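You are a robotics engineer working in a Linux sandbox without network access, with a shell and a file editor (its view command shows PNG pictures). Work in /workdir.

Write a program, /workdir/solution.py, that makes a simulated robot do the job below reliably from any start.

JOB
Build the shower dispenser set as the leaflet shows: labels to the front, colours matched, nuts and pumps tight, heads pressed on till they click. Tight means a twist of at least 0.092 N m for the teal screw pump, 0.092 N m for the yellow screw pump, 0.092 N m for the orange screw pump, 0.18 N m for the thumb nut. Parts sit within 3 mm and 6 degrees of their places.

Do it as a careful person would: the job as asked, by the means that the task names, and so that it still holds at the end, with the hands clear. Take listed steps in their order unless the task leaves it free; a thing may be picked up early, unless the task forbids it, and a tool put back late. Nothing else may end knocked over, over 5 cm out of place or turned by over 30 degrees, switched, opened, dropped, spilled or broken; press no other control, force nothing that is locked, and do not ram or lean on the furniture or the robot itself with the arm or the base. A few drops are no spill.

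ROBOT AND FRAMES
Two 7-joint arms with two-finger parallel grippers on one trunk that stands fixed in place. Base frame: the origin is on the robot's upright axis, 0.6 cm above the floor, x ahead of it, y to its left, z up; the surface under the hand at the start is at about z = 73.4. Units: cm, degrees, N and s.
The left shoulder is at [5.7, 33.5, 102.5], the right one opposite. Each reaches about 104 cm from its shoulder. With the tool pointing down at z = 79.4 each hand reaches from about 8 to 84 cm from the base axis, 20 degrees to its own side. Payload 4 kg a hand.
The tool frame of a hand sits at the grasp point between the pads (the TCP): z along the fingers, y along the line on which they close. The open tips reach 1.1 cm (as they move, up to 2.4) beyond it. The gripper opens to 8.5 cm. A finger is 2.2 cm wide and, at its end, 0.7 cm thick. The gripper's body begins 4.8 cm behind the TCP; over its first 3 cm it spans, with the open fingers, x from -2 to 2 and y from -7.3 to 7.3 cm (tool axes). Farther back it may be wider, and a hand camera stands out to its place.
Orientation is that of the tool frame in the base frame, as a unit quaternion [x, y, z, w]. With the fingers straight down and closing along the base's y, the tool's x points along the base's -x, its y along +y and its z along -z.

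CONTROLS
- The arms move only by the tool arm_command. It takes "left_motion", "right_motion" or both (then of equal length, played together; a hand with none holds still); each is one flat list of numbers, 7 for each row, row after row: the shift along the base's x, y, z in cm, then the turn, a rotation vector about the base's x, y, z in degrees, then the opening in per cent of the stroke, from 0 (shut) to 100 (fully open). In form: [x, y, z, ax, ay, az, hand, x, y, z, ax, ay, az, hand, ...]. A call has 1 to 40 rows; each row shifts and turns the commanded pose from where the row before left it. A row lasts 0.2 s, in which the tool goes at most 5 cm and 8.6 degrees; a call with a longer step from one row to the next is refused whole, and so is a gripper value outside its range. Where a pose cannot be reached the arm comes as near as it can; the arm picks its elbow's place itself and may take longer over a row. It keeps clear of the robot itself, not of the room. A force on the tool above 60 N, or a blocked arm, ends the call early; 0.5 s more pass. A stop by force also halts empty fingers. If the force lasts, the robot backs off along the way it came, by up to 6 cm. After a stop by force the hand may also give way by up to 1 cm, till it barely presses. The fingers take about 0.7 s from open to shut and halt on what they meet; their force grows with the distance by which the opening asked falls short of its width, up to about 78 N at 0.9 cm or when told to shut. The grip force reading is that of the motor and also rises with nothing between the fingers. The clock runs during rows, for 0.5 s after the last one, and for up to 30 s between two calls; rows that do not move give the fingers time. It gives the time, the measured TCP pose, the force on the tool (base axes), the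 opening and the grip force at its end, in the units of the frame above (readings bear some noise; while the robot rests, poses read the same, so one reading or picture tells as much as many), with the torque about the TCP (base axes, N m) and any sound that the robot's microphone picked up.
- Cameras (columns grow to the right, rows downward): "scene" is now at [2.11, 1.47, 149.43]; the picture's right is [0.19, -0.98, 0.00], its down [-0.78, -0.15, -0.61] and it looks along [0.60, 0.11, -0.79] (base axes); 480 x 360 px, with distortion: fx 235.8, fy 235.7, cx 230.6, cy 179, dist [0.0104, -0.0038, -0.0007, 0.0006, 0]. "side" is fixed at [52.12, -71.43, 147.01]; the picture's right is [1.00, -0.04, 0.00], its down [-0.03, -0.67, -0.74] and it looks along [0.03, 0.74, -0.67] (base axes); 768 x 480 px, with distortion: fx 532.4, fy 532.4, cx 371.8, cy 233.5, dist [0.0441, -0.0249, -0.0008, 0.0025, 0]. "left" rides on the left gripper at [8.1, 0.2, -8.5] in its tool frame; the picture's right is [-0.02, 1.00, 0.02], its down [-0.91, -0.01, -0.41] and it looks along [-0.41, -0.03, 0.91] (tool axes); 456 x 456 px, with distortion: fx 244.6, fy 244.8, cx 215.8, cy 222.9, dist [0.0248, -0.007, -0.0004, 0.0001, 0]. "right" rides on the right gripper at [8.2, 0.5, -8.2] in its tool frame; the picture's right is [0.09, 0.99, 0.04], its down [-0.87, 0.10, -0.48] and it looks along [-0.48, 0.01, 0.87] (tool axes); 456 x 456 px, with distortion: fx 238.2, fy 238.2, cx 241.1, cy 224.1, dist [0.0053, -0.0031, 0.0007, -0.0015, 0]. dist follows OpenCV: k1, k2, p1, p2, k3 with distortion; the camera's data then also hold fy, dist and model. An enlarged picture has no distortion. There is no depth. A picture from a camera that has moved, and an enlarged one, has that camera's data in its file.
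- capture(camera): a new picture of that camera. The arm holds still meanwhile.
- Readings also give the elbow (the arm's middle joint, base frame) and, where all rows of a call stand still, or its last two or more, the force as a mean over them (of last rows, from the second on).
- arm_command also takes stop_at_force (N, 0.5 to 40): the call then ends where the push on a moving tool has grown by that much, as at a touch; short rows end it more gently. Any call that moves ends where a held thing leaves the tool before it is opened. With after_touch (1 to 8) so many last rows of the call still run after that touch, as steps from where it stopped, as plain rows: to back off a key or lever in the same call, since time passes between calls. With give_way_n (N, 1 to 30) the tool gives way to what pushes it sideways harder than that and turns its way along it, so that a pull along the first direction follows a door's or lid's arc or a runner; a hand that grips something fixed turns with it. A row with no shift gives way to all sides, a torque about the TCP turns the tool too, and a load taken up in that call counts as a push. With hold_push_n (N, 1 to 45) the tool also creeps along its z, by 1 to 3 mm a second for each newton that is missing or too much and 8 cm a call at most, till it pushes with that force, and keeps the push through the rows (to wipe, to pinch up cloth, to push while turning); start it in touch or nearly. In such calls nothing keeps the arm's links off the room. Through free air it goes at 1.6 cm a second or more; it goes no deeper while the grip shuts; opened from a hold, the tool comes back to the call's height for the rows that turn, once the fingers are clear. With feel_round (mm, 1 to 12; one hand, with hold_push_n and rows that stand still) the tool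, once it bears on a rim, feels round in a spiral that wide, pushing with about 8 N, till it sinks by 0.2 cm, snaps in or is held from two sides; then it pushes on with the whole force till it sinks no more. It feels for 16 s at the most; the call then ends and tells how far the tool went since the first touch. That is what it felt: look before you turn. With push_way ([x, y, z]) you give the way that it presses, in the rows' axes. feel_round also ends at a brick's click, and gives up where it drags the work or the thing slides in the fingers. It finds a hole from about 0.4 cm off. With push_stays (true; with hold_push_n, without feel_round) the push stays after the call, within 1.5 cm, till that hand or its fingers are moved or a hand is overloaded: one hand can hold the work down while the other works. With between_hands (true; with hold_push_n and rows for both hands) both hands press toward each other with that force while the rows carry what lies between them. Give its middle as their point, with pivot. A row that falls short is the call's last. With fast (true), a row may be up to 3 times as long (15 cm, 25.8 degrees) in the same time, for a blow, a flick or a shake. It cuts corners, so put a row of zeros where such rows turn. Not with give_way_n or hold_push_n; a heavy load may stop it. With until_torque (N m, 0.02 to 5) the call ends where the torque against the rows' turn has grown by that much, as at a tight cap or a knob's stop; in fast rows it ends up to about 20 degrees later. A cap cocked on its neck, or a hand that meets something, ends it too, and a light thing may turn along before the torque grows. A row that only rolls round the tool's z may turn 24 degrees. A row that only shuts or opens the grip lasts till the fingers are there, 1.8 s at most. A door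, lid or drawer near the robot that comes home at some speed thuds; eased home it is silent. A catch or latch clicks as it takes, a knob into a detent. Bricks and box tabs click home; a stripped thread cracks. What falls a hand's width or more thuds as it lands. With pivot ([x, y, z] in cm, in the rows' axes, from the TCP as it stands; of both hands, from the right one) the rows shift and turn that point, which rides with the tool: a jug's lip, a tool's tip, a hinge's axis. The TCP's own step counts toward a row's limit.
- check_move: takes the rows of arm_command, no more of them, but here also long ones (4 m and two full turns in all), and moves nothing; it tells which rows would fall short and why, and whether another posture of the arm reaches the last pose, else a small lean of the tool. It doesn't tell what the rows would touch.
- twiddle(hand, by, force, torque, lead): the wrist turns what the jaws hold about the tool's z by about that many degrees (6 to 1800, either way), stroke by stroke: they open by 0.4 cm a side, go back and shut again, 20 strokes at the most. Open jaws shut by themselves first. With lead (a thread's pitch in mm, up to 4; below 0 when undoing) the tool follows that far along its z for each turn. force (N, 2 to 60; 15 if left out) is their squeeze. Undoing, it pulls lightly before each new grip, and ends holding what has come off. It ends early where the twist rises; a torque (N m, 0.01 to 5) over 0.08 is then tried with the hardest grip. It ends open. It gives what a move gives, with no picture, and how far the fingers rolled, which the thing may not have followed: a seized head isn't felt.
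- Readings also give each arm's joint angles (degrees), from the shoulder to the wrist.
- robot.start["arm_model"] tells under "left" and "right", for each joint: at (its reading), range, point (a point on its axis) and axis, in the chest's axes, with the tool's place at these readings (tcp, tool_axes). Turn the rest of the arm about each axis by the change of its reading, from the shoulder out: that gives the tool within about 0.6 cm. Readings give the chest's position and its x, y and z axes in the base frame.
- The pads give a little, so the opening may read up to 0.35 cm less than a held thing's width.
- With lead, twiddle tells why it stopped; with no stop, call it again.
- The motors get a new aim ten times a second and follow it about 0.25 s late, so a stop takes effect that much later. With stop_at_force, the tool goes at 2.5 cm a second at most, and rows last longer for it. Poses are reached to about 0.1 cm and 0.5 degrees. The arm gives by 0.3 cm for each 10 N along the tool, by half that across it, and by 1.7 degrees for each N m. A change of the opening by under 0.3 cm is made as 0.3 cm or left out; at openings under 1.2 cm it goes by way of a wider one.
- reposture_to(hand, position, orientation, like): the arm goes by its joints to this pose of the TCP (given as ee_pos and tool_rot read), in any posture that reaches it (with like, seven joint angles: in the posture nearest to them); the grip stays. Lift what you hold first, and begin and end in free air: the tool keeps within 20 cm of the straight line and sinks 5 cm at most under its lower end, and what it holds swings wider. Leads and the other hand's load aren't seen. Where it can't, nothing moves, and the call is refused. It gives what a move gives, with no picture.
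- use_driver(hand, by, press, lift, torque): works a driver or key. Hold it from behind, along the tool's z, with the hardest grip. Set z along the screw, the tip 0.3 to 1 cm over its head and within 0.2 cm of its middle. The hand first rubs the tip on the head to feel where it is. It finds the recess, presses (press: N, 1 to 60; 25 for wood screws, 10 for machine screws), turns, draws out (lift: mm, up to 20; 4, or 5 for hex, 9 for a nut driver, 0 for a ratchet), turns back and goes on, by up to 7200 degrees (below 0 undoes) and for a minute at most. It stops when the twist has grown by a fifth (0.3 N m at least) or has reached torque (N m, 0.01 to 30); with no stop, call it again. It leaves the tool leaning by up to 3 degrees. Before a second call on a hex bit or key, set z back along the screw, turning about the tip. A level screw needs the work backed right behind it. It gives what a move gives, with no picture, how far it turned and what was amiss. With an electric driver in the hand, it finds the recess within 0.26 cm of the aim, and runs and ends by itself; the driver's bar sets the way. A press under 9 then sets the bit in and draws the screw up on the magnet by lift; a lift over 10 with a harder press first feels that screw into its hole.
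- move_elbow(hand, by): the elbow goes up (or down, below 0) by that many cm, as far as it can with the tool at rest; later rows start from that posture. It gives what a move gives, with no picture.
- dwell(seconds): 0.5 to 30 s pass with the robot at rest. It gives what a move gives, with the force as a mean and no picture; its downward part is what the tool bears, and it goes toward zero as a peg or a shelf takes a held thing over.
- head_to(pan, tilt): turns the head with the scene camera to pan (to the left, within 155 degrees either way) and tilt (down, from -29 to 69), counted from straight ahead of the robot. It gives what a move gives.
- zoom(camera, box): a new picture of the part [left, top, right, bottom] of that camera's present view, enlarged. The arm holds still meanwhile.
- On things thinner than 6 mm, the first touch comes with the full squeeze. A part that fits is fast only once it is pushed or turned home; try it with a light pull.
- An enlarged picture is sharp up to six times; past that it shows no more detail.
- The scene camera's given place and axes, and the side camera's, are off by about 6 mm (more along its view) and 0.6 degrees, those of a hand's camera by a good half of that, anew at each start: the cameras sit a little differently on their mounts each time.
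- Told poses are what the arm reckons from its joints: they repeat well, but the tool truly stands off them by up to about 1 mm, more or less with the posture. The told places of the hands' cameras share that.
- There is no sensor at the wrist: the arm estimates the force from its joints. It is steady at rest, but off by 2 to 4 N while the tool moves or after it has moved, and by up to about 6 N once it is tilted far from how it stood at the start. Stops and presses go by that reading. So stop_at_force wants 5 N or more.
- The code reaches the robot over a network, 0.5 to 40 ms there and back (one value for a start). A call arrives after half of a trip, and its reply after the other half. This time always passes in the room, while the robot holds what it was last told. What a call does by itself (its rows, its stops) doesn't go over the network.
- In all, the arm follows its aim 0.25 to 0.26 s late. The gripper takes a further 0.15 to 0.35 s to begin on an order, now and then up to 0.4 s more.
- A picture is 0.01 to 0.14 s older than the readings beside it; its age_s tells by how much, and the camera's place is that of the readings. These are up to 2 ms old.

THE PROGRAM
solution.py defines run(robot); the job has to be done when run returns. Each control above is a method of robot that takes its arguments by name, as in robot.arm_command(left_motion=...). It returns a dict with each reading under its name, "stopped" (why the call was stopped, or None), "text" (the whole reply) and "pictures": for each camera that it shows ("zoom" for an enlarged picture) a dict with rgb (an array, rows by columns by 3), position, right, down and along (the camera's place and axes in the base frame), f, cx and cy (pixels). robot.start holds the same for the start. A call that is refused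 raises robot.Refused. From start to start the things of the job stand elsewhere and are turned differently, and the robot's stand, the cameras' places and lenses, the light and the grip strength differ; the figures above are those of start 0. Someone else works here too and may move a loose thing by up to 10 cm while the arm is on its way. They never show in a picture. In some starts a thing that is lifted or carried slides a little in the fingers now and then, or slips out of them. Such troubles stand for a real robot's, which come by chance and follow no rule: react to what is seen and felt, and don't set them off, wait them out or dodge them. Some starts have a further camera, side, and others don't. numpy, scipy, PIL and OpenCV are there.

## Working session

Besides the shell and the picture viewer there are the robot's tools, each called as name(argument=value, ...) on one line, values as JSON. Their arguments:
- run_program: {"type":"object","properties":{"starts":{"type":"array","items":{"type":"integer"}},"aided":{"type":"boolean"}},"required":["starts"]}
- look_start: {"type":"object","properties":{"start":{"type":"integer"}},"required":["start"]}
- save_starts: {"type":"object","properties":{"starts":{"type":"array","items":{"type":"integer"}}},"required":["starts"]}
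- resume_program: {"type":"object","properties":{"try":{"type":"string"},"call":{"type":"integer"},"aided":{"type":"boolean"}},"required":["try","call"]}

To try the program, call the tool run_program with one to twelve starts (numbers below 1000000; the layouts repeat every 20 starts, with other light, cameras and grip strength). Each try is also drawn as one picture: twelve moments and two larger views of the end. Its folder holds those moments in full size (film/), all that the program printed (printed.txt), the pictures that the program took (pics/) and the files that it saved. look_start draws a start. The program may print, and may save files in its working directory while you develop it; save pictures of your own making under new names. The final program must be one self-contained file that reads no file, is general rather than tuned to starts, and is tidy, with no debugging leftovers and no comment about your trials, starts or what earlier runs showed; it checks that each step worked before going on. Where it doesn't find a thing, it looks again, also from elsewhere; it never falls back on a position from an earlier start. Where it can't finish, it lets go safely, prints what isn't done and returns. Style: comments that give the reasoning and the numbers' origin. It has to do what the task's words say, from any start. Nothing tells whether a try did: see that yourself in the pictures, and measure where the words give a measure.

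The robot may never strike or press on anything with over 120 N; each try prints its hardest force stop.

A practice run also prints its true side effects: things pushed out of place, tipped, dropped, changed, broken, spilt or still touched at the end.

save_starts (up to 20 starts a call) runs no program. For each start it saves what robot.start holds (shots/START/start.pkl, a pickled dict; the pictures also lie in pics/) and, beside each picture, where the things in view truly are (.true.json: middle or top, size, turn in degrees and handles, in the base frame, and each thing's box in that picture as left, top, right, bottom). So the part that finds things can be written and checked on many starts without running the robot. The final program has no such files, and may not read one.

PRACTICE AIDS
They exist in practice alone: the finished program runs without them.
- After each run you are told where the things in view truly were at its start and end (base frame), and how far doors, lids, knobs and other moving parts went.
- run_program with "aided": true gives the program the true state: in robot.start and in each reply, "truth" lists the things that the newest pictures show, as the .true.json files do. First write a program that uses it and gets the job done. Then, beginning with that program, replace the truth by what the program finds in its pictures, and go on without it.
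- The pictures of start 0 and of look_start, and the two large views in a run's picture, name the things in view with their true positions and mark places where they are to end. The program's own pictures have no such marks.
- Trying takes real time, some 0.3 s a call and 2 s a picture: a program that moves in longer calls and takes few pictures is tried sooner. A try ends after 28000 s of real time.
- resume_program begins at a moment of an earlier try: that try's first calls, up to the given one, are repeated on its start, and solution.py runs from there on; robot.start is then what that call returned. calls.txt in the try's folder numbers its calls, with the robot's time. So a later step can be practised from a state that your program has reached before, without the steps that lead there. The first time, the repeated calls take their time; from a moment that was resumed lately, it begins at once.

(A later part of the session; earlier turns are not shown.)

run_program(starts=[233,234,235,236,237,238,239,240,248,250,251,252], aided=false)

```text
start 233: the program ran to its end; ended at 1543 s after 944 calls; force stops 0; side effects: none; picture: runs/050_start233/film.png
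truly, at the start (base frame, cm): dispenser stand middle [49.7, 5.4, 80.8], turned -101.0 degrees; shampoo refill flask middle [70.0, 38.4, 80.4], turned -96.0 degrees; conditioner refill flask middle [37.4, 17.7, 80.4], turned -69.0 degrees; shower gel refill flask middle [55.6, 36.6, 80.4], turned 16.0 degrees; lock bar middle [47.2, 39.9, 76.2], turned -72.0 degrees; drip dish middle [67.2, 5.3, 75.3], turned -108.0 degrees; bamboo drip grid middle [33.2, 0.3, 75.3], turned 71.0 degrees; thumb nut middle [29.5, -20.8, 75.2], turned -56.0 degrees; thumb nut middle [30.4, -30.0, 75.2], turned -112.0 degrees; teal screw pump middle [62.6, -29.5, 82.4], turned -141.0 degrees; yellow screw pump middle [61.1, -16.4, 82.4], turned -163.0 degrees; orange screw pump middle [61.8, -22.9, 82.4], turned -74.0 degrees; teal pump head middle [45.5, -19.1, 75.6], turned 119.0 degrees; yellow pump head middle [35.4, -33.3, 75.6], turned -132.0 degrees; orange pump head middle [41.0, -22.9, 75.6], turned -135.0 degrees; pump rack middle [61.8, -22.9, 79.9], turned -84.0 degrees
truly, at the end (base frame, cm): dispenser stand middle [49.7, 5.4, 80.8], turned -101.0 degrees; shampoo refill flask middle [54.0, 11.3, 81.4], turned -103.0 degrees; conditioner refill flask middle [52.6, 4.8, 81.4], turned -102.0 degrees; shower gel refill flask middle [51.3, -1.7, 81.4], turned -103.0 degrees; lock bar middle [52.7, 4.8, 85.5], turned 79.0 degrees; drip dish middle [46.6, 6.0, 76.4], turned -101.0 degrees; bamboo drip grid middle [46.7, 6.0, 76.8], turned 79.0 degrees; thumb nut middle [55.0, 16.4, 86.4], turned -151.0 degrees; thumb nut middle [50.3, -6.8, 86.4], turned 34.0 degrees; teal screw pump middle [54.0, 11.3, 83.0], turned -17.0 degrees; yellow screw pump middle [52.6, 4.8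, 83.0], turned 111.0 degrees; orange screw pump middle [51.3, -1.7, 83.0], turned -40.0 degrees; teal pump head middle [52.8, 11.5, 89.4], turned -101.0 degrees; yellow pump head middle [51.5, 5.0, 89.4], turned -101.0 degrees; orange pump head middle [50.2, -1.5, 89.4], turned -102.0 degrees; lock bar rest middle [47.2, 39.6, 75.3], turned -76.0 degrees
The set is built.

start 234: the program ran to its end; ended at 1686 s after 1061 calls; force stops 0; side effects: none; picture: runs/050_start234/film.png
truly, at the start (base frame, cm): dispenser stand middle [46.8, 5.0, 80.2], turned -99.0 degrees; shampoo refill flask middle [69.8, 32.5, 79.9], turned 161.0 degrees; conditioner refill flask middle [60.2, 24.6, 79.9], turned 87.0 degrees; shower gel refill flask middle [59.5, 0.8, 79.9], turned -45.0 degrees; lock bar middle [48.8, 32.8, 75.7], turned -73.0 degrees; drip dish middle [36.1, 20.6, 74.8], turned -94.0 degrees; bamboo drip grid middle [28.3, -5.2, 74.8], turned 66.0 degrees; thumb nut middle [27.6, -22.1, 74.7], turned -98.0 degrees; thumb nut middle [35.3, -21.2, 74.7], turned -124.0 degrees; teal screw pump middle [55.9, -33.1, 81.8], turned 4.0 degrees; yellow screw pump middle [55.1, -20.0, 81.8], turned -100.0 degrees; orange screw pump middle [55.5, -26.6, 81.8], turned -137.0 degrees; teal pump head middle [34.6, -27.1, 75.1], turned -141.0 degrees; yellow pump head middle [43.8, -20.9, 75.1], turned -84.0 degrees; orange pump head middle [44.4, -13.9, 75.1], turned -88.0 degrees; pump rack middle [55.5, -26.6, 79.4], turned -87.0 degrees
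truly, at the end (base frame, cm): dispenser stand middle [46.8, 5.0, 80.2], turned -99.0 degrees; shampoo refill flask middle [50.8, 11.0, 80.9], turned -100.0 degrees; conditioner refill flask middle [49.8, 4.5, 80.9], turned -100.0 degrees; shower gel refill flask middle [48.8, -2.0, 80.9], turned -100.0 degrees; lock bar middle [49.8, 4.4, 84.9], turned -99.0 degrees; drip dish middle [43.7, 5.4, 75.9], turned 81.0 degrees; bamboo drip grid middle [43.9, 5.5, 76.3], turned 81.0 degrees; thumb nut middle [47.9, -7.0, 85.8], turned 161.0 degrees; thumb nut middle [51.6, 16.1, 85.8], turned -66.0 degrees; teal screw pump middle [50.8, 11.0, 82.5], turned -8.0 degrees; yellow screw pump middle [49.8, 4.5, 82.5], turned 164.0 degrees; orange screw pump middle [48.8, -2.0, 82.5], turned 99.0 degrees; teal pump head middle [49.6, 11.2, 88.8], turned -99.0 degrees; yellow pump head middle [48.6, 4.7, 88.8], turned -99.0 degrees; orange pump head middle [47.6, -1.8, 88.8], turned -99.0 degrees; lock bar rest middle [48.7, 32.6, 74.8], turned -74.0 degrees
second thumb nut: it is no longer where it was
The set is built.

start 235: the program ran to its end; ended at 1699 s after 1071 calls; force stops 0; side effects: none; picture: runs/050_start235/film.png
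truly, at the start (base frame, cm): dispenser stand middle [52.5, 21.1, 78.8], turned -70.0 degrees; shampoo refill flask middle [56.4, 42.5, 78.5], turned 180.0 degrees; conditioner refill flask middle [63.6, 31.4, 78.5], turned 171.0 degrees; shower gel refill flask middle [73.9, 65.4, 78.5], turned 75.0 degrees; lock bar middle [42.4, 55.6, 74.7], turned 105.0 degrees; drip dish middle [33.1, 30.6, 73.8], turned -64.0 degrees; bamboo drip grid middle [38.2, 13.6, 73.8], turned -3.0 degrees; thumb nut middle [36.5, -8.3, 73.7], turned -58.0 degrees; thumb nut middle [45.3, -13.2, 73.7], turned -57.0 degrees; teal screw pump middle [65.6, -2.8, 80.3], turned -110.0 degrees; yellow screw pump middle [66.2, -9.0, 80.3], turned -42.0 degrees; orange screw pump middle [66.8, -15.1, 80.3], turned 116.0 degrees; teal pump head middle [40.4, -5.3, 74.0], turned 124.0 degrees; yellow pump head middle [39.9, 5.6, 74.0], turned -91.0 degrees; orange pump head middle [59.2, -12.6, 74.0], turned 84.0 degrees; lock bar rest middle [42.9, 55.3, 73.8], turned -82.0 degrees
truly, at the end (base frame, cm): dispenser stand middle [52.5, 21.2, 78.8], turned -72.0 degrees; shampoo refill flask middle [53.3, 27.9, 79.5], turned -73.0 degrees; conditioner refill flask middle [55.2, 22.0, 79.5], turned -73.0 degrees; shower gel refill flask middle [57.0, 16.1, 79.5], turned -73.0 degrees; lock bar middle [55.1, 22.0, 83.3], turned 108.0 degrees; drip dish middle [49.7, 20.2, 74.7], turned -72.0 degrees; bamboo drip grid middle [49.7, 20.3, 75.1], turned -72.0 degrees; thumb nut middle [51.8, 32.5, 84.1], turned 129.0 degrees; thumb nut middle [58.5, 11.5, 84.1], turned 110.0 degrees; teal screw pump middle [53.3, 27.9, 81.0], turned 82.0 degrees; yellow screw pump middle [55.2, 22.0, 81.0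], turned 3.0 degrees; orange screw pump middle [57.0, 16.1, 81.0], turned -85.0 degrees; teal pump head middle [52.2, 27.6, 87.0], turned -72.0 degrees; yellow pump head middle [54.1, 21.7, 86.9], turned -72.0 degrees; orange pump head middle [56.0, 15.8, 87.0], turned -72.0 degrees; lock bar rest middle [42.8, 55.3, 73.8], turned -83.0 degrees
The set is built.

start 236: the program ran to its end; ended at 1904 s after 1101 calls; force stops 0; side effects: none; picture: runs/050_start236/film.png
truly, at the start (base frame, cm): dispenser stand middle [53.6, 0.0, 80.3], turned 7.0 degrees; shampoo refill flask middle [62.3, 30.8, 80.0], turned 97.0 degrees; conditioner refill flask middle [36.4, 35.3, 80.0], turned 105.0 degrees; shower gel refill flask middle [49.8, 43.0, 80.0], turned 32.0 degrees; lock bar middle [51.0, 28.3, 76.2], turned -116.0 degrees; drip dish middle [39.5, 20.0, 75.3], turned -87.0 degrees; bamboo drip grid middle [36.4, -21.0, 75.3], turned 87.0 degrees; thumb nut middle [42.8, -25.4, 75.2], turned -100.0 degrees; thumb nut middle [49.9, -32.9, 75.2], turned -147.0 degrees; teal screw pump middle [61.0, -21.7, 81.8], turned 52.0 degrees; yellow screw pump middle [63.9, -16.3, 81.8], turned 134.0 degrees; orange screw pump middle [66.9, -11.0, 81.8], turned -84.0 degrees; teal pump head middle [42.2, -15.5, 75.6], turned 25.0 degrees; yellow pump head middle [52.3, -15.9, 75.6], turned -84.0 degrees; orange pump head middle [55.2, -28.6, 75.6], turned -22.0 degrees; pump rack middle [63.9, -16.3, 79.5], turned -119.0 degrees
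truly, at the end (base frame, cm): dispenser stand middle [53.6, 0.1, 80.3], turned 7.0 degrees; shampoo refill flask middle [47.3, 2.1, 80.9], turned 6.0 degrees; conditioner refill flask middle [53.3, 2.8, 80.9], turned 6.0 degrees; shower gel refill flask middle [59.4, 3.5, 80.9], turned 6.0 degrees; lock bar middle [53.4, 2.9, 84.7], turned 7.0 degrees; drip dish middle [54.0, -2.8, 76.3], turned 7.0 degrees; bamboo drip grid middle [54.0, -2.8, 76.7], turned -173.0 degrees; thumb nut middle [64.1, 4.1, 85.5], turned 14.0 degrees; thumb nut middle [42.5, 1.5, 85.5], turned 34.0 degrees; teal screw pump middle [47.3, 2.1, 82.4], turned -98.0 degrees; yellow screw pump middle [53.3, 2.8, 82.4], turned 16.0 degrees; orange screw pump middle [59.4, 3.5, 82.4], turned 36.0 degrees; teal pump head middle [47.4, 1.0, 88.3], turned 7.0 degrees; yellow pump head middle [53.5, 1.7, 88.3], turned 7.0 degrees; orange pump head middle [59.5, 2.4, 88.3], turned 7.0 degrees; lock bar rest middle [50.7, 28.4, 75.3], turned -123.0 degrees
drip dish: it slipped out of the fingers
second thumb nut: it slipped out of the fingers
yellow head: it slipped out of the fingers
The set is built.

start 237: the program ran to its end; ended at 1891 s after 1248 calls; force stops 0; side effects: none; picture: runs/050_start237/film.png
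truly, at the start (base frame, cm): dispenser stand middle [61.5, 3.5, 80.9], turned 179.0 degrees; shampoo refill flask middle [40.4, 30.2, 80.6], turned -17.0 degrees; conditioner refill flask middle [64.5, 26.7, 80.6], turned -116.0 degrees; shower gel refill flask middle [40.9, 40.7, 80.6], turned -147.0 degrees; lock bar middle [51.4, 43.6, 76.4], turned -74.0 degrees; drip dish middle [43.2, -4.2, 75.5], turned 98.0 degrees; bamboo drip grid middle [43.1, 19.3, 75.5], turned 158.0 degrees; thumb nut middle [47.9, -20.9, 75.4], turned -98.0 degrees; thumb nut middle [40.4, -24.3, 75.4], turned -65.0 degrees; teal screw pump middle [68.7, -24.3, 82.5], turned -38.0 degrees; yellow screw pump middle [70.7, -11.3, 82.5], turned 38.0 degrees; orange screw pump middle [69.7, -17.8, 82.5], turned 129.0 degrees; teal pump head middle [56.7, -13.6, 75.8], turned -82.0 degrees; yellow pump head middle [56.6, -28.6, 75.8], turned 78.0 degrees; orange pump head middle [57.8, -21.1, 75.8], turned -28.0 degrees; pump rack middle [69.7, -17.8, 80.0], turned -99.0 degrees
truly, at the end (base frame, cm): dispenser stand middle [61.4, 3.6, 80.9], turned 179.0 degrees; shampoo refill flask middle [68.0, 0.6, 81.6], turned 179.0 degrees; conditioner refill flask middle [61.4, 0.7, 81.6], turned 179.0 degrees; shower gel refill flask middle [54.8, 0.7, 81.6], turned 179.0 degrees; lock bar middle [61.4, 0.7, 85.6], turned 180.0 degrees; drip dish middle [61.5, 6.8, 76.5], turned 179.0 degrees; bamboo drip grid middle [61.5, 6.8, 76.9], turned 180.0 degrees; thumb nut middle [73.2, 0.5, 86.5], turned -85.0 degrees; thumb nut middle [49.7, 0.7, 86.5], turned 8.0 degrees; teal screw pump middle [68.0, 0.6, 83.2], turned 10.0 degrees; yellow screw pump middle [61.4, 0.7, 83.2], turned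 177.0 degrees; orange screw pump middle [54.8, 0.7, 83.2], turned 56.0 degrees; teal pump head middle [68.0, 1.8, 89.5], turned 180.0 degrees; yellow pump head middle [61.4, 1.8, 89.5], turned 180.0 degrees; orange pump head middle [54.8, 1.9, 89.5], turned -180.0 degrees; lock bar rest middle [51.6, 43.2, 75.5], turned -96.0 degrees
yellow head: it has not clicked
The set is built.

start 238: the program ran to its end; ended at 1921 s after 1383 calls; force stops 0; side effects: none; picture: runs/050_start238/film.png
truly, at the start (base frame, cm): dispenser stand middle [60.8, 22.6, 79.9], turned -7.0 degrees; shampoo refill flask middle [59.4, 35.2, 79.6], turned 50.0 degrees; conditioner refill flask middle [72.4, 36.6, 79.6], turned -10.0 degrees; shower gel refill flask middle [38.0, 28.6, 79.6], turned 89.0 degrees; lock bar middle [47.1, 46.0, 75.6], turned 79.0 degrees; drip dish middle [42.2, 13.7, 74.6], turned 90.0 degrees; bamboo drip grid middle [66.5, 8.1, 74.6], turned -156.0 degrees; thumb nut middle [47.2, -2.9, 74.5], turned 56.0 degrees; thumb nut middle [41.3, -11.9, 74.5], turned -112.0 degrees; teal screw pump middle [69.9, -8.1, 81.5], turned -46.0 degrees; yellow screw pump middle [70.7, -21.1, 81.5], turned -87.0 degrees; orange screw pump middle [70.3, -14.6, 81.5], turned 17.0 degrees; teal pump head middle [48.5, -20.9, 74.9], turned -78.0 degrees; yellow pump head middle [60.8, -16.3, 74.9], turned 110.0 degrees; orange pump head middle [56.8, -3.4, 74.9], turned 157.0 degrees; lock bar rest middle [47.0, 45.7, 74.6], turned -107.0 degrees
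truly, at the end (base frame, cm): dispenser stand middle [60.3, 22.6, 79.9], turned -8.0 degrees; shampoo refill flask middle [54.3, 26.4, 80.6], turned -9.0 degrees; conditioner refill flask middle [60.8, 25.5, 80.6], turned -9.0 degrees; shower gel refill flask middle [67.2, 24.6, 80.6], turned -9.0 degrees; lock bar middle [60.7, 25.5, 84.6], turned -8.0 degrees; drip dish middle [59.8, 19.5, 75.6], turned 172.0 degrees; bamboo drip grid middle [59.8, 19.4, 76.0], turned 172.0 degrees; thumb nut middle [49.3, 27.1, 85.5], turned 54.0 degrees; thumb nut middle [72.2, 23.9, 85.5], turned -114.0 degrees; teal screw pump middle [54.3, 26.4, 82.2], turned 114.0 degrees; yellow screw pump middle [60.8, 25.5, 82.2], turned -138.0 degrees; orange screw pump middle [67.2, 24.6, 82.2], turned 146.0 degrees; teal pump head middle [54.2, 25.3, 88.4], turned -8.0 degrees; yellow pump head middle [60.6, 24.4, 88.4], turned -8.0 degrees; orange pump head middle [67.0, 23.5, 88.5], turned -8.0 degrees; lock bar rest middle [47.0, 45.7, 74.6], turned -107.0 degrees
The set is built.

start 239: the program ran to its end; ended at 5805 s after 2559 calls; force stops 0; side effects: none; picture: runs/050_start239/film.png
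truly, at the start (base frame, cm): dispenser stand middle [59.2, 13.7, 79.9], turned 87.0 degrees; shampoo refill flask middle [44.3, 26.4, 79.6], turned 97.0 degrees; conditioner refill flask middle [61.8, 37.4, 79.6], turned 104.0 degrees; shower gel refill flask middle [73.5, 44.7, 79.6], turned -162.0 degrees; lock bar middle [46.0, 44.6, 75.5], turned -108.0 degrees; drip dish middle [37.8, 6.4, 74.6], turned -108.0 degrees; bamboo drip grid middle [34.1, 27.5, 74.6], turned 75.0 degrees; thumb nut middle [40.5, -6.4, 74.5], turned -104.0 degrees; thumb nut middle [35.9, -15.7, 74.5], turned -93.0 degrees; teal screw pump middle [64.2, -18.7, 81.5], turned 26.0 degrees; yellow screw pump middle [65.0, -25.1, 81.5], turned 5.0 degrees; orange screw pump middle [63.4, -12.2, 81.5], turned -83.0 degrees; teal pump head middle [46.1, -20.9, 74.8], turned -123.0 degrees; yellow pump head middle [50.0, -12.2, 74.8], turned -112.0 degrees; orange pump head middle [41.2, -14.6, 74.8], turned -63.0 degrees; pump rack middle [64.2, -18.7, 79.0], turned -83.0 degrees
truly, at the end (base frame, cm): dispenser stand middle [59.2, 13.7, 79.9], turned 87.0 degrees; shampoo refill flask middle [56.0, 7.3, 80.6], turned 88.0 degrees; conditioner refill flask middle [56.3, 13.8, 80.6], turned 86.0 degrees; shower gel refill flask middle [56.5, 20.4, 80.6], turned 87.0 degrees; lock bar middle [56.4, 13.8, 84.6], turned 87.0 degrees; drip dish middle [62.3, 13.5, 75.6], turned -93.0 degrees; bamboo drip grid middle [62.3, 13.6, 76.0], turned 87.0 degrees; thumb nut middle [55.7, 2.3, 85.4], turned -99.0 degrees; thumb nut middle [56.8, 25.4, 85.4], turned -88.0 degrees; teal screw pump middle [56.0, 7.3, 82.2], turned -21.0 degrees; yellow screw pump middle [56.3, 13.8, 82.2],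 turned 137.0 degrees; orange screw pump middle [56.5, 20.4, 82.2], turned 136.0 degrees; teal pump head middle [57.2, 7.2, 88.4], turned 87.0 degrees; yellow pump head middle [57.5, 13.8, 88.4], turned 87.0 degrees; orange pump head middle [58.0, 20.3, 88.3], turned 89.0 degrees; lock bar rest middle [46.3, 45.1, 74.6], turned -98.0 degrees
teal head: it has not clicked
orange head: it has not clicked
orange head: it is nowhere to be seen
orange head: it has not clicked
orange head: it is nowhere to be seen
orange head: it is no longer where it was
orange head: it is nowhere to be seen
orange head: it has not clicked
orange head: it is nowhere to be seen
orange head: it is nowhere to be seen
orange head: it is nowhere to be seen
orange head: it is nowhere to be seen
orange head: it is nowhere to be seen
Giving up: the orange head could not be fitted
Not fitted: orange head

start 240: the program ran to its end; ended at 1672 s after 991 calls; force stops 0; side effects: none; picture: runs/050_start240/film.png
truly, at the start (base frame, cm): dispenser stand middle [64.5, 10.3, 79.0], turned 15.0 degrees; shampoo refill flask middle [71.7, 35.6, 78.7], turned 25.0 degrees; conditioner refill flask middle [49.4, 31.1, 78.7], turned -68.0 degrees; shower gel refill flask middle [56.5, 26.4, 78.7], turned -134.0 degrees; lock bar middle [74.1, 23.7, 75.1], turned 166.0 degrees; drip dish middle [53.9, 47.9, 74.1], turned 100.0 degrees; bamboo drip grid middle [54.7, -27.8, 74.1], turned 147.0 degrees; thumb nut middle [51.7, -6.7, 74.0], turned -121.0 degrees; thumb nut middle [62.8, -5.6, 74.0], turned -135.0 degrees; teal screw pump middle [76.0, -8.2, 80.4], turned 136.0 degrees; yellow screw pump middle [75.7, -14.2, 80.4], turned -93.0 degrees; orange screw pump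 middle [76.3, -2.2, 80.4], turned -114.0 degrees; teal pump head middle [50.1, 0.4, 74.3], turned -147.0 degrees; yellow pump head middle [66.5, 1.9, 74.3], turned -61.0 degrees; orange pump head middle [65.1, -16.3, 74.3], turned 86.0 degrees; pump rack middle [76.0, -8.2, 78.2], turned -93.0 degrees
truly, at the end (base frame, cm): dispenser stand middle [64.6, 10.2, 79.0], turned 13.0 degrees; shampoo refill flask middle [58.1, 11.5, 79.6], turned 12.0 degrees; conditioner refill flask middle [64.0, 12.9, 79.6], turned 12.0 degrees; shower gel refill flask middle [69.8, 14.3, 79.6], turned 12.0 degrees; lock bar middle [63.9, 12.8, 83.3], turned -167.0 degrees; drip dish middle [65.2, 7.4, 75.0], turned 13.0 degrees; bamboo drip grid middle [65.2, 7.4, 75.4], turned -167.0 degrees; thumb nut middle [74.4, 15.3, 84.1], turned -9.0 degrees; thumb nut middle [53.5, 10.5, 84.1], turned -112.0 degrees; teal screw pump middle [58.1, 11.5, 81.1], turned -177.0 degrees; yellow screw pump middle [64.0, 12.9, 81.1], turned -17.0 degrees; orange screw pump middle [69.8, 14.3, 81.1], turned 23.0 degrees; teal pump head middle [58.3, 10.5, 86.8], turned 13.0 degrees; yellow pump head middle [64.2, 11.8, 86.8], turned 13.0 degrees; orange pump head middle [70.1, 13.2, 86.8], turned 14.0 degrees
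drip dish: it slipped out of the fingers
The set is built.

start 248: the program ran to its end; ended at 1574 s after 961 calls; force stops 0; side effects: none; picture: runs/050_start248/film.png
truly, at the start (base frame, cm): dispenser stand middle [50.5, 12.8, 80.7], turned 16.0 degrees; shampoo refill flask middle [50.4, 32.1, 80.3], turned -121.0 degrees; conditioner refill flask middle [62.7, 41.1, 80.3], turned 14.0 degrees; shower gel refill flask middle [62.5, 26.8, 80.3], turned -34.0 degrees; lock bar middle [38.5, 37.2, 76.6], turned 78.0 degrees; drip dish middle [31.2, 2.3, 75.7], turned -99.0 degrees; bamboo drip grid middle [29.0, 21.4, 75.7], turned -93.0 degrees; thumb nut middle [40.5, -13.5, 75.6], turned -49.0 degrees; thumb nut middle [41.2, -1.3, 75.6], turned -61.0 degrees; teal screw pump middle [63.0, -20.4, 82.2], turned -123.0 degrees; yellow screw pump middle [59.6, -15.3, 82.2], turned -142.0 degrees; orange screw pump middle [56.3, -10.2, 82.2], turned 72.0 degrees; teal pump head middle [44.6, -22.2, 75.9], turned -74.0 degrees; yellow pump head middle [42.2, -7.6, 75.9], turned -62.0 degrees; orange pump head middle [33.4, -13.9, 75.9], turned -76.0 degrees; pump rack middle [59.6, -15.3, 79.9], turned -57.0 degrees
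truly, at the end (base frame, cm): dispenser stand middle [50.2, 11.3, 80.7], turned 7.0 degrees; shampoo refill flask middle [43.8, 13.3, 81.3], turned 7.0 degrees; conditioner refill flask middle [49.9, 14.0, 81.3], turned 7.0 degrees; shower gel refill flask middle [55.9, 14.7, 81.3], turned 7.0 degrees; lock bar middle [49.8, 14.1, 85.0], turned -173.0 degrees; drip dish middle [50.5, 8.4, 76.6], turned 7.0 degrees; bamboo drip grid middle [50.4, 8.3, 77.0], turned -174.0 degrees; thumb nut middle [39.0, 12.8, 85.9], turned -80.0 degrees; thumb nut middle [60.6, 15.3, 85.9], turned 3.0 degrees; teal screw pump middle [43.8, 13.3, 82.8], turned 109.0 degrees; yellow screw pump middle [49.9, 14.0, 82.8], turned 29.0 degrees; orange screw pump middle [55.9, 14.7, 82.8], turned -25.0 degrees; teal pump head middle [43.9, 12.2, 88.7], turned 7.0 degrees; yellow pump head middle [50.0, 12.9, 88.6], turned 7.0 degrees; orange pump head middle [56.0, 13.6, 88.7], turned 6.0 degrees; lock bar rest middle [38.2, 37.7, 75.7], turned -88.0 degrees
orange pump: the right arm fell short of its aim
The set is built.

start 250: the program ran to its end; ended at 1545 s after 990 calls; force stops 0; side effects: none; picture: runs/050_start250/film.png
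truly, at the start (base frame, cm): dispenser stand middle [45.1, -1.3, 78.9], turned -15.0 degrees; shampoo refill flask middle [76.1, 20.9, 78.6], turned 175.0 degrees; conditioner refill flask middle [58.4, 12.4, 78.6], turned -48.0 degrees; shower gel refill flask middle [50.5, 48.5, 78.6], turned -16.0 degrees; lock bar middle [46.0, 25.1, 75.0], turned 123.0 degrees; drip dish middle [32.2, -17.4, 74.0], turned -97.0 degrees; bamboo drip grid middle [35.6, 21.3, 74.0], turned -98.0 degrees; thumb nut middle [51.5, -13.5, 73.9], turned -16.0 degrees; thumb nut middle [37.2, -23.7, 73.9], turned -90.0 degrees; teal screw pump middle [58.1, -26.7, 80.4], turned -34.0 degrees; yellow screw pump middle [56.7, -38.7, 80.4], turned -42.0 degrees; orange screw pump middle [57.4, -32.7, 80.4], turned 140.0 degrees; teal pump head middle [43.3, -25.8, 74.2], turned 138.0 degrees; yellow pump head middle [48.8, -36.4, 74.2], turned 131.0 degrees; orange pump head middle [50.5, -21.7, 74.2], turned -18.0 degrees; lock bar rest middle [45.8, 24.6, 74.0], turned -66.0 degrees
truly, at the end (base frame, cm): dispenser stand middle [45.1, -1.2, 78.9], turned -16.0 degrees; shampoo refill flask middle [40.0, 3.1, 79.5], turned -17.0 degrees; conditioner refill flask middle [45.8, 1.4, 79.5], turned -16.0 degrees; shower gel refill flask middle [51.7, -0.2, 79.5], turned -16.0 degrees; lock bar middle [45.9, 1.3, 83.2], turned 164.0 degrees; drip dish middle [44.4, -4.0, 74.9], turned -16.0 degrees; bamboo drip grid middle [44.3, -4.0, 75.3], turned -15.0 degrees; thumb nut middle [35.5, 4.3, 84.0], turned -124.0 degrees; thumb nut middle [56.2, -1.5, 84.0], turned -173.0 degrees; teal screw pump middle [40.0, 3.1, 81.0], turned -153.0 degrees; yellow screw pump middle [45.8,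 1.4, 81.0], turned 49.0 degrees; orange screw pump middle [51.7, -0.2, 81.0], turned 111.0 degrees; teal pump head middle [39.7, 2.0, 86.8], turned -15.0 degrees; yellow pump head middle [45.5, 0.4, 86.8], turned -16.0 degrees; orange pump head middle [51.4, -1.2, 86.8], turned -16.0 degrees; pump rack middle [57.4, -32.7, 78.1], turned -97.0 degrees
The set is built.

start 251: the program ran to its end; ended at 1674 s after 1130 calls; force stops 0; side effects: none; picture: runs/050_start251/film.png
truly, at the start (base frame, cm): dispenser stand middle [51.2, 12.7, 79.7], turned -93.0 degrees; shampoo refill flask middle [67.2, 40.9, 79.4], turned -30.0 degrees; conditioner refill flask middle [63.9, 17.8, 79.4], turned 118.0 degrees; shower gel refill flask middle [65.3, 29.7, 79.4], turned 81.0 degrees; lock bar middle [36.8, 30.3, 75.6], turned -94.0 degrees; drip dish middle [45.7, 43.0, 74.6], turned 92.0 degrees; bamboo drip grid middle [34.9, 14.2, 74.6], turned -9.0 degrees; thumb nut middle [33.3, -7.5, 74.5], turned -84.0 degrees; thumb nut middle [45.6, -25.3, 74.5], turned -116.0 degrees; teal screw pump middle [63.4, -7.4, 81.2], turned -21.0 degrees; yellow screw pump middle [63.9, -19.8, 81.2], turned -17.0 degrees; orange screw pump middle [63.7, -13.6, 81.2], turned 48.0 degrees; teal pump head middle [50.1, -14.3, 74.9], turned 66.0 degrees; yellow pump head middle [52.0, -5.2, 74.9], turned -105.0 degrees; orange pump head middle [41.3, -15.5, 74.9], turned -125.0 degrees; lock bar rest middle [37.0, 30.2, 74.6], turned 97.0 degrees
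truly, at the end (base frame, cm): dispenser stand middle [51.3, 13.1, 79.7], turned -98.0 degrees; shampoo refill flask middle [54.9, 18.9, 80.3], turned -99.0 degrees; conditioner refill flask middle [54.0, 12.8, 80.3], turned -98.0 degrees; shower gel refill flask middle [53.1, 6.6, 80.3], turned -99.0 degrees; lock bar middle [54.0, 12.8, 84.2], turned 82.0 degrees; drip dish middle [48.3, 13.6, 75.6], turned -98.0 degrees; bamboo drip grid middle [48.3, 13.7, 76.0], turned -98.0 degrees; thumb nut middle [55.6, 23.7, 85.0], turned -114.0 degrees; thumb nut middle [52.5, 1.8, 85.0], turned -138.0 degrees; teal screw pump middle [54.9, 18.9, 81.8], turned -78.0 degrees; yellow screw pump middle [54.0, 12.8, 81.8], turned 105.0 degrees; orange screw pump middle [53.1, 6.6, 81.8], turned -9.0 degrees; teal pump head middle [53.8, 19.1, 87.8], turned -99.0 degrees; yellow pump head middle [52.9, 12.9, 87.8], turned -98.0 degrees; orange pump head middle [52.0, 6.8, 87.8], turned -99.0 degrees; lock bar rest middle [37.0, 30.2, 74.6], turned 97.0 degrees
The set is built.

start 252: the program ran to its end; ended at 2842 s after 1773 calls; force stops 0; side effects: none; picture: runs/050_start252/film.png
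truly, at the start (base frame, cm): dispenser stand middle [61.6, 7.6, 80.1], turned -93.0 degrees; shampoo refill flask middle [56.3, 48.4, 79.8], turned 157.0 degrees; conditioner refill flask middle [67.7, 29.6, 79.8], turned 5.0 degrees; shower gel refill flask middle [41.3, 20.1, 79.8], turned -172.0 degrees; lock bar middle [48.2, 39.5, 76.2], turned 108.0 degrees; drip dish middle [43.8, 5.6, 75.2], turned -123.0 degrees; bamboo drip grid middle [38.3, -17.5, 75.2], turned 97.0 degrees; thumb nut middle [45.0, -13.4, 75.1], turned -105.0 degrees; thumb nut middle [56.1, -20.7, 75.1], turned 162.0 degrees; teal screw pump middle [68.3, -20.0, 81.6], turned 52.0 degrees; yellow screw pump middle [69.6, -14.2, 81.6], turned -88.0 degrees; orange screw pump middle [67.0, -25.9, 81.6], turned 90.0 degrees; teal pump head middle [44.0, -9.1, 75.5], turned -61.0 degrees; yellow pump head middle [54.6, -25.3, 75.5], turned -93.0 degrees; orange pump head middle [45.6, -23.8, 75.5], turned 142.0 degrees; pump rack middle [68.3, -20.0, 79.3], turned -103.0 degrees
truly, at the end (base frame, cm): dispenser stand middle [62.2, 9.8, 80.1], turned -95.0 degrees; shampoo refill flask middle [65.5, 15.4, 80.7], turned -95.0 degrees; conditioner refill flask middle [64.8, 9.6, 80.7], turned -95.0 degrees; shower gel refill flask middle [64.3, 3.5, 80.7], turned -95.0 degrees; lock bar middle [64.8, 9.6, 84.4], turned -95.0 degrees; drip dish middle [59.3, 10.0, 76.2], turned 85.0 degrees; bamboo drip grid middle [59.2, 9.9, 76.5], turned 85.0 degrees; thumb nut middle [65.9, 20.1, 85.2], turned 137.0 degrees; thumb nut middle [63.9, -1.1, 85.2], turned 34.0 degrees; teal screw pump middle [65.5, 15.4, 82.2], turned -56.0 degrees; yellow screw pump middle [64.8, 9.6, 82.2], turned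 -137.0 degrees; orange screw pump middle [64.3, 3.5, 82.2], turned 161.0 degrees; teal pump head middle [64.4, 15.5, 88.0], turned -94.0 degrees; yellow pump head middle [63.8, 9.7, 88.1], turned -98.0 degrees; orange pump head middle [45.6, -23.8, 75.5], turned 142.0 degrees; lock bar rest middle [48.6, 39.6, 75.3], turned -86.0 degrees
teal head: it has not clicked
teal head: it has not clicked
teal head: a finger met something on the way down
teal head: it has not clicked
teal head: it has not clicked
yellow head: it does not sit right
yellow head: it does not sit right
yellow head: it does not sit right
yellow head: it does not sit right
yellow head: it does not sit right
yellow head: it does not sit right
yellow head: it does not sit right
yellow head: it does not sit right
yellow head: it does not sit right
yellow head: it does not sit right
yellow head: it does not sit right
yellow head: it does not sit right
Giving up: the yellow head could not be fitted
Not fitted: yellow head, orange head
```

View /workdir/runs/050_start239/film.png

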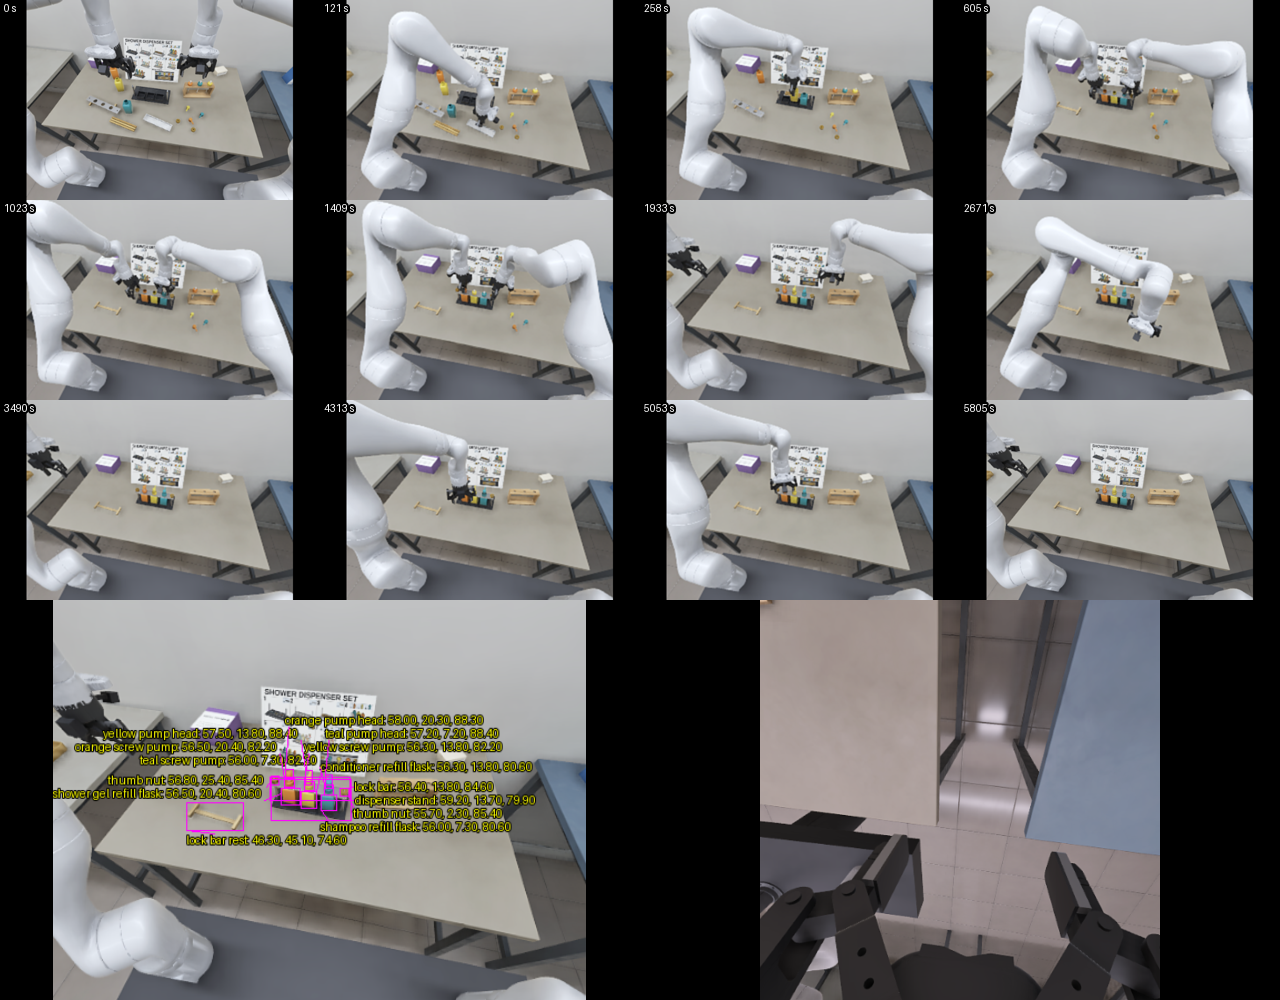

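```bash
cd /workdir; cat src/b_arm.py; cat dev/xr.py dev/xs.py dev/x9.py
```

```text
# ---------------------------------------------------------------- arms

STROKE = 8.5                    # the gripper's full opening
ROW_CM, ROW_DEG = 4.8, 8.3      # just under the limits of a row


def tip_reach(width):
    """How far the finger tips stand beyond the TCP at this opening.

    Each finger rides on a 5.75 cm link; this gives the stated 1.1 cm open and 2.4 cm shut.
    """
    return np.sqrt(5.75 ** 2 - (width / 2 - 0.57) ** 2) - 3.3


class Link:
    """Passes calls to the robot and keeps its newest readings."""

    def __init__(self, robot):
        self.robot = robot
        self.now = dict(robot.start)
        self.clicks = 0     # how many the microphone has picked up

    def call(self, name, **arguments):
        try:
            reply = getattr(self.robot, name)(**arguments)
        except self.robot.Refused as refusal:
            raise Setback(f"{name} was refused: {refusal}") from None
        self.now.update(reply)
        self.clicks += "snap" in (reply.get("heard") or "")
        return reply


class Arm:
    """One arm with its gripper and camera."""

    def __init__(self, link, side):
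        self.link, self.side = link, side
        self.sign = 1 if side == "left" else -1
        model = link.now["arm_model"][side]
        joints = np.array(model["point"])
        self.shoulder = joints[1] + link.now["chest position"]
        self.upper, self.lower = norm(joints[3] - joints[1]), norm(joints[5] - joints[3])
        self.hand_length = norm(np.array(model["tcp"]) - joints[5])
        self.opening = STROKE       # as last asked for
        self.lens = link.now["pictures"][side]
        self.told_mount = self.pose.inv() @ told_pose(self.lens)        # the camera in the tool frame
        self.correction = Pose()
        self.rest = tool_pose([44, 62 * self.sign, 104], 180)      # where it hides nothing from the head's camera
        self.load = None        # the body in the fingers, in the tool frame
        self.source = None      # the pose from which it was taken
        self.balked = False     # whether a move has fallen short in its present posture

    def reading(self, name):
        return np.array(self.link.now[f"{self.side}_{name}"], float)

    @property
    def pose(self):
        return Pose(self.reading("ee_pos"), Rotation.from_quat(self.reading("tool_rot")).as_matrix())

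    @property
    def width(self):
        return float(self.reading("grip_width"))

    @property
    def twist(self):
        return self.reading("moment")[2]

    @property
    def mount(self):
        return self.told_mount @ self.correction

    def correct_camera(self, change, views):
        """Shift and turn the camera in the tool frame, also in views that it has already taken."""
        self.correction = self.told_mount.inv() @ change @ self.mount
        for view in views:
            view.pose = view.tool @ self.mount

    def wrist(self, pose):
        """The wrist joint as seen from the shoulder."""
        return pose.p - self.hand_length * pose.R[..., 2] - self.shoulder

    def slack(self, pose):
        """Centimetres by which the pose lies inside the arm's reach."""
        wrist = self.wrist(pose)
        from_other = wrist[..., :2] + [0, 2 * self.shoulder[1]]
        # A nearly straight elbow tracks badly, and so does a wrist close over the shoulder or near the other arm.
        return np.min([self.upper + self.lower - 1.0 - norm(wrist), norm(wrist[..., :2]) - 16.0, norm(wrist) - 26.0,
                       norm(from_other) - 22.0], 0)

    def drawn_in(self, pose):
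        """The nearest pose at this height that is in reach: leaning less, or with the wrist nearer to 40 cm out."""
        yaw, lean = yaw_and_lean(pose)
        inward = -heading(bearing(self.wrist(pose))) * np.sign(norm(self.wrist(pose)[:2]) - 40)
        changes = sorted(itertools.product(range(40), np.arange(0, norm(lean) + 0.01, 3)),
                         key=lambda pair: 3 * pair[0] + pair[1])
        options = (tool_pose(pose.p + by * inward, yaw, lean - less * unit(lean)) for by, less in changes)
        return next((option for option in options if self.can_reach(option, 0)), pose)

    def forearm(self, pose):
        """The forearm's direction, with the elbow on top."""
        wrist = self.wrist(pose)
        along, span = unit(wrist), norm(wrist)[..., None]
        cosine = np.clip((span ** 2 + self.lower ** 2 - self.upper ** 2) / (2 * span * self.lower), -1, 1)
        return cosine * along - np.sqrt(1 - cosine ** 2) * unit(UP - along[..., 2:] * along)

    def roll(self, pose):
        """Where the last joint would stand in its range (0 to 360).

        Its two stops meet where the camera points back along the forearm.
        """
        return bearing(-(self.forearm(pose)[..., None] * pose.R).sum(-2)) % 360

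    @property
    def roll_now(self):
        return 180 - self.sign * self.reading("joint angles")[6]

    @property
    def wound_up(self):
        """Whether the posture has drifted far from the one with the elbow on top, on which all plans count."""
        angles, pose = self.reading("joint angles"), self.pose
        elbow = self.shoulder + self.wrist(pose) - self.lower * self.forearm(pose)
        return self.balked or abs(angles[[0, 2, 4]]).max() > 100 or norm(self.reading("elbow") - elbow) > 18

    def unwind(self, height):
        """Rise to this height and, if the robot finds a way, go over the resting place with the elbow on top."""
        self.balked = False
        self.send(self.rows_through([self.drawn_in(self.pose.at_height(height))]))
        with contextlib.suppress(Setback):
            self.link.call("reposture_to", hand=self.side, position=self.rest.at_height(height).p.tolist(),
                           orientation=Rotation.from_matrix(self.rest.R).as_quat().tolist(),
                           like=[-35, 20, 0, 80, 0, 80, 35])      # neither the upper arm nor the forearm is rolled

    def can_reach(self, pose, margin=25.0):
        """Whether the pose is in reach, with the last joint `margin` degrees off its stops."""
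        forearm, fingers = self.forearm(pose), pose.R[..., 2]
        ahead = (forearm * fingers).sum(-1)
        drooping = (np.cross(unit(np.cross(UP, self.wrist(pose))), forearm) * fingers).sum(-1)
        # The wrist bends by 112 degrees at most, and flips over where it is nearly straight or bent upward.
        bends = (-0.37 < ahead) & (ahead < 0.975) & (drooping > -0.2 * np.sqrt(abs(1 - ahead ** 2)))
        return bends & (self.slack(pose) >= 0) & (abs(self.roll(pose) - 180) < 180 - margin)

    def legs(self, poses, step=ROW_CM):
        """Straight legs through the poses, cut into rows; each turns the way that the wrist's stops allow."""
        here, roll = self.pose, self.roll_now
        for there in poses:
            (yaw, lean), (end_yaw, end_lean) = yaw_and_lean(here), yaw_and_lean(there)

            def leg(spin):
                count = int(max(norm(there.p - here.p) / step, (abs(spin) + norm(end_lean - lean)) / ROW_DEG)) + 1
                return [tool_pose(here.p + t * (there.p - here.p), yaw + t * spin, lean + t * (end_lean - lean))
                        for t in np.linspace(0, 1, count + 1)]

            short = leg(wrap(end_yaw - yaw))
            rolled = wrap(np.diff(self.roll(stacked(short)))).sum()
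            extra = 360 * round((self.roll(there) - roll - rolled) / 360) if abs(rolled) > 12 else 0
            yield leg(wrap(end_yaw - yaw) + extra) if extra else short
            here, roll = there, roll + rolled + extra

    def rows_through(self, poses, step=ROW_CM):
        rows = []
        for leg in self.legs(poses, step):
            # The arm follows a quarter second late: a still row keeps it from cutting the corner.
            rows += [np.zeros(6)] + [step_between(a, b) for a, b in zip(leg, leg[1:])]
        return rows[1:]

    def send(self, rows, **options):
        """Play rows of shift and turn; returns the last reply."""
        percent = float(np.clip(100 * self.opening / STROKE, 0, 100))
        for first in range(0, len(rows), 40):
            flat = [float(x) for row in rows[first:first + 40] for x in (*row, percent)]
            reply = self.link.call("arm_command", **{f"{self.side}_motion": flat}, **options)
            # The thinnest hold, the dish's wall, reads 0.3 cm.
            if self.load is not None and (self.width < 0.08 or "left the tool" in (reply["stopped"] or "")):
                self.load = None
                raise Slip("it slipped out of the fingers", self.pose.p)
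            if reply["stopped"]:
                break
        return reply

    def move(self, *poses, step=ROW_CM):
        """Go through the poses in free air; a near miss of the last one gets a second go."""
        for way in (poses, poses[-1:]):
            # The arm overshoots by up to 0.3 cm, and a picture taken at once would still show that.
            reply = self.send(self.rows_through(way, step) + [np.zeros(6)] * 2)
            if reply["stopped"]:
                raise Setback(f"the {self.side} arm was stopped: {reply['stopped']}")
            miss = step_between(self.pose, poses[-1])
            if norm(miss[:3]) < 0.5 and norm(miss[3:]) < 2:
                return
            if norm(miss[:3]) > 4:
                break
        self.balked = True
        raise Setback(f"the {self.side} arm fell short of its aim")

    def feel_to(self, pose, step=0.3, force=7.0):
        """Go slowly to the pose, but stop at a touch. Returns whether the way was free.

        The force reading is up to 4 N off while the tool moves, so a touch has to be more than that.
        """
        step = max(step, norm(pose.p - self.pose.p) / 39)       # all in one call
        return not self.send(self.rows_through([pose], step), stop_at_force=force)["stopped"]

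    def slip_to(self, pose):
        """Slip the open fingers past something. The force reading drifts, so a first stop may be a false one."""
        if not (self.feel_to(pose) or self.feel_to(pose)):
            raise Setback("a finger met something on the way down")

    def settle(self, pose, within=0.04, tries=4):
        """Nudge the tool onto the pose: the joints stick, and a move ends about 0.1 cm off."""
        for _ in range(tries):
            miss = step_between(self.pose, pose)
            if norm(miss[:2]) < within and abs(miss[2]) < 2 * within and norm(miss[3:]) < 10 * within:
                return
            count = int(max(norm(miss[:3]) / ROW_CM, norm(miss[3:]) / ROW_DEG)) + 1
            self.send([miss * 0.8 / count] * count)

    def swivel(self, point, angle, rise=0.0):
        """Turn about the upright through a point of the tool frame, rising meanwhile. Returns the angle turned."""
        start, yaw, count = self.pose, yaw_and_lean(self.pose)[0], int(abs(angle) / ROW_DEG) + 1
        path = [start.turned(t * angle * UP, start(point)).raised(t * rise) for t in np.linspace(0, 1, count + 1)]
        if stop := self.send([step_between(a, b) for a, b in zip(path, path[1:])])["stopped"]:
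            raise Setback(f"the {self.side} arm was stopped: {stop}")
        return angle / 2 + wrap(yaw_and_lean(self.pose)[0] - yaw - angle / 2)

    def grip(self, width):
        self.opening = float(np.clip(width, 0, STROKE))
        return self.send([np.zeros(6)])

    def photo(self, points=None):
        """A picture of the hand camera, enlarged so that these points fill it."""
        size = np.array(self.lens["rgb"].shape[1::-1]) - 1.0
        low, high = np.zeros(2), size
        if points is not None:
            seen = (self.pose @ self.mount).inv()(points)
            pixels = seen[:, :2] / np.maximum(seen[:, 2:], 1.0) * self.lens["f"] + [self.lens["cx"], self.lens["cy"]]
            low, high = np.clip(pixels.min(0), 0, size), np.clip(pixels.max(0), 0, size)
        half = size / 2 * np.clip(((high - low) / size).max(), 1 / 6, 0.98)     # sharp up to six times
        picture = enlarge(self.link, self.side, np.clip((low + high) / 2, half, size - half), half)
        told = told_pose(picture)
        return View(picture, told @ self.correction, told @ self.told_mount.inv(), self.width)


# ---------------------------------------------------------------- pictures

def told_pose(picture):
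    axes = np.array([picture["right"], picture["down"], picture["along"]]).T
    return Pose(picture["position"], Rotation.from_matrix(axes).as_matrix())


def enlarge(link, camera, middle, half):
    """Enlarged pictures have no distortion, so even a whole view is taken as one."""
    box = [float(x) for x in (*(middle - half), *(middle + half))]
    return link.call("zoom", camera=camera, box=box)["pictures"]["zoom"]


class View:
    """A picture with its camera and, for a hand camera, the tool's pose and opening."""

    def __init__(self, picture, pose, tool=None, width=None):
        self.rgb, self.f = picture["rgb"], picture["f"]
        self.centre = np.array([picture["cx"], picture["cy"]])
        self.pose, self.tool, self.width = pose, tool, width
        self.screens = []       # bodies that may hide what is looked for
        self.edges = Edges(self.rgb)
        self.paints = None

    def behind(self, screens):
        view = copy.copy(self)
        view.screens = screens
        return view

    def within(self, frame):
        """The same picture with this frame as its world."""
        view = self.behind([body.at(frame.inv() @ body.pose) for body in self.screens])
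        view.pose, view.tool = frame.inv() @ self.pose, frame.inv() @ self.tool
        return view

    def project(self, points):
        seen = (points - self.pose.p) @ self.pose.R
        return seen[..., :2] / np.maximum(seen[..., 2:], 0.5) * self.f + self.centre

    def on_level(self, pixels, z):
        """Where the rays through these pixels meet the height z."""
        flat = (np.asarray(pixels, float) - self.centre) / self.f
        rays = np.concatenate([flat, np.ones_like(flat[..., :1])], -1) @ self.pose.R.T
        return self.pose.p + rays * ((z - self.pose.p[2]) / np.minimum(rays[..., 2:], -0.05))

    def shows(self, points, swell=0.05):
        """Which points lie in the picture and behind no screen."""
        pixels = self.project(points)
        shown = ((pixels > 3) & (pixels < np.array(self.rgb.shape[1::-1]) - 4)).all(-1)
        for screen in self.screens:
            shown[shown] = ~screen.hides(points[shown], self.pose.p, swell)
        return shown


def mosaic(views):
    """Join enlarged pictures taken from one place into one, fading them into each other."""
    f = min(view.f for view in views)
    corners = np.vstack([(np.array([[0, 0], view.rgb.shape[1::-1]]) - view.centre) * f / view.f for view in views])
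    centre, size = -corners.min(0), tuple(np.ptp(corners, axis=0).astype(int))
    total = 0
    for view in views:
        rows, columns = (np.minimum(np.arange(n), np.arange(n)[::-1]) + 1e-4 for n in view.rgb.shape[:2])
        weighted = np.dstack([view.rgb, np.ones(view.rgb.shape[:2])]) * np.outer(rows, columns)[..., None]
        warp = np.column_stack([np.eye(2) * f / view.f, centre - view.centre * f / view.f])
        total += cv2.warpAffine(np.float32(weighted), warp, size, borderMode=cv2.BORDER_REPLICATE)
    rgb = np.round(total[..., :3] / total[..., 3:]).astype(np.uint8)
    return View({"rgb": rgb, "f": f, "cx": centre[0], "cy": centre[1]}, views[0].pose)
def run(robot):
    import glob
    quiet()
    for f in sorted(glob.glob('/workdir/runs/0[2-9]*/state_*.pkl'),reverse=True):
        n=pickle.load(open(f,'rb'))['now']
        if abs(n['t']-robot.start['t'])<3 and norm(np.subtract(n['left_joint angles'],robot.start['left_joint angles']))<3 and norm(np.subtract(n['right_joint angles'],robot.start['right_joint angles']))<3: break
    else: return say('no state',robot.start['t'])
    say('resume',f); job=restore(robot,f)
    if '_sb' in f:
        first=[1]; ins=Job.install
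        def once(s,*a):
            if first: first.pop(); raise Setback('resumed')
            return ins(s,*a)
        Job.install=once
    finish(job)
def run(robot):
    import glob
    quiet()
    for f in sorted(glob.glob('/workdir/runs/0[2-9]*/state_*.pkl'),reverse=True):
        n=pickle.load(open(f,'rb'))['now']
        if abs(n['t']-robot.start['t'])<3 and norm(np.subtract(n['left_joint angles'],robot.start['left_joint angles']))<3 and norm(np.subtract(n['right_joint angles'],robot.start['right_joint angles']))<3: break
    else: return say('no state',robot.start['t'])
    say('resume',f); job=restore(robot,f)
    if '_sb' in f:
        first=[1]; ins=Job.install
        def once(s,*a):
            if first: first.pop(); raise Setback('resumed')
            return ins(s,*a)
        Job.install=once
    finish(job,job.unfitted()[0].name)
def run(robot):
    import resource
    quiet(); seen=set(); press=Job.press_on
    def weak(s,arm,part,seat):
        global FIRM_PUSH
        FIRM_PUSH=44 if part.name in seen or len(seen)==2 else (12,19)[len(seen)]; seen.add(part.name) if len(seen)<2 else 0
        return press(s,arm,part,seat)
    Job.press_on=weak
    finish(Job(robot)); say(resource.getrusage(resource.RUSAGE_SELF).ru_maxrss>>10,'MB')
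```

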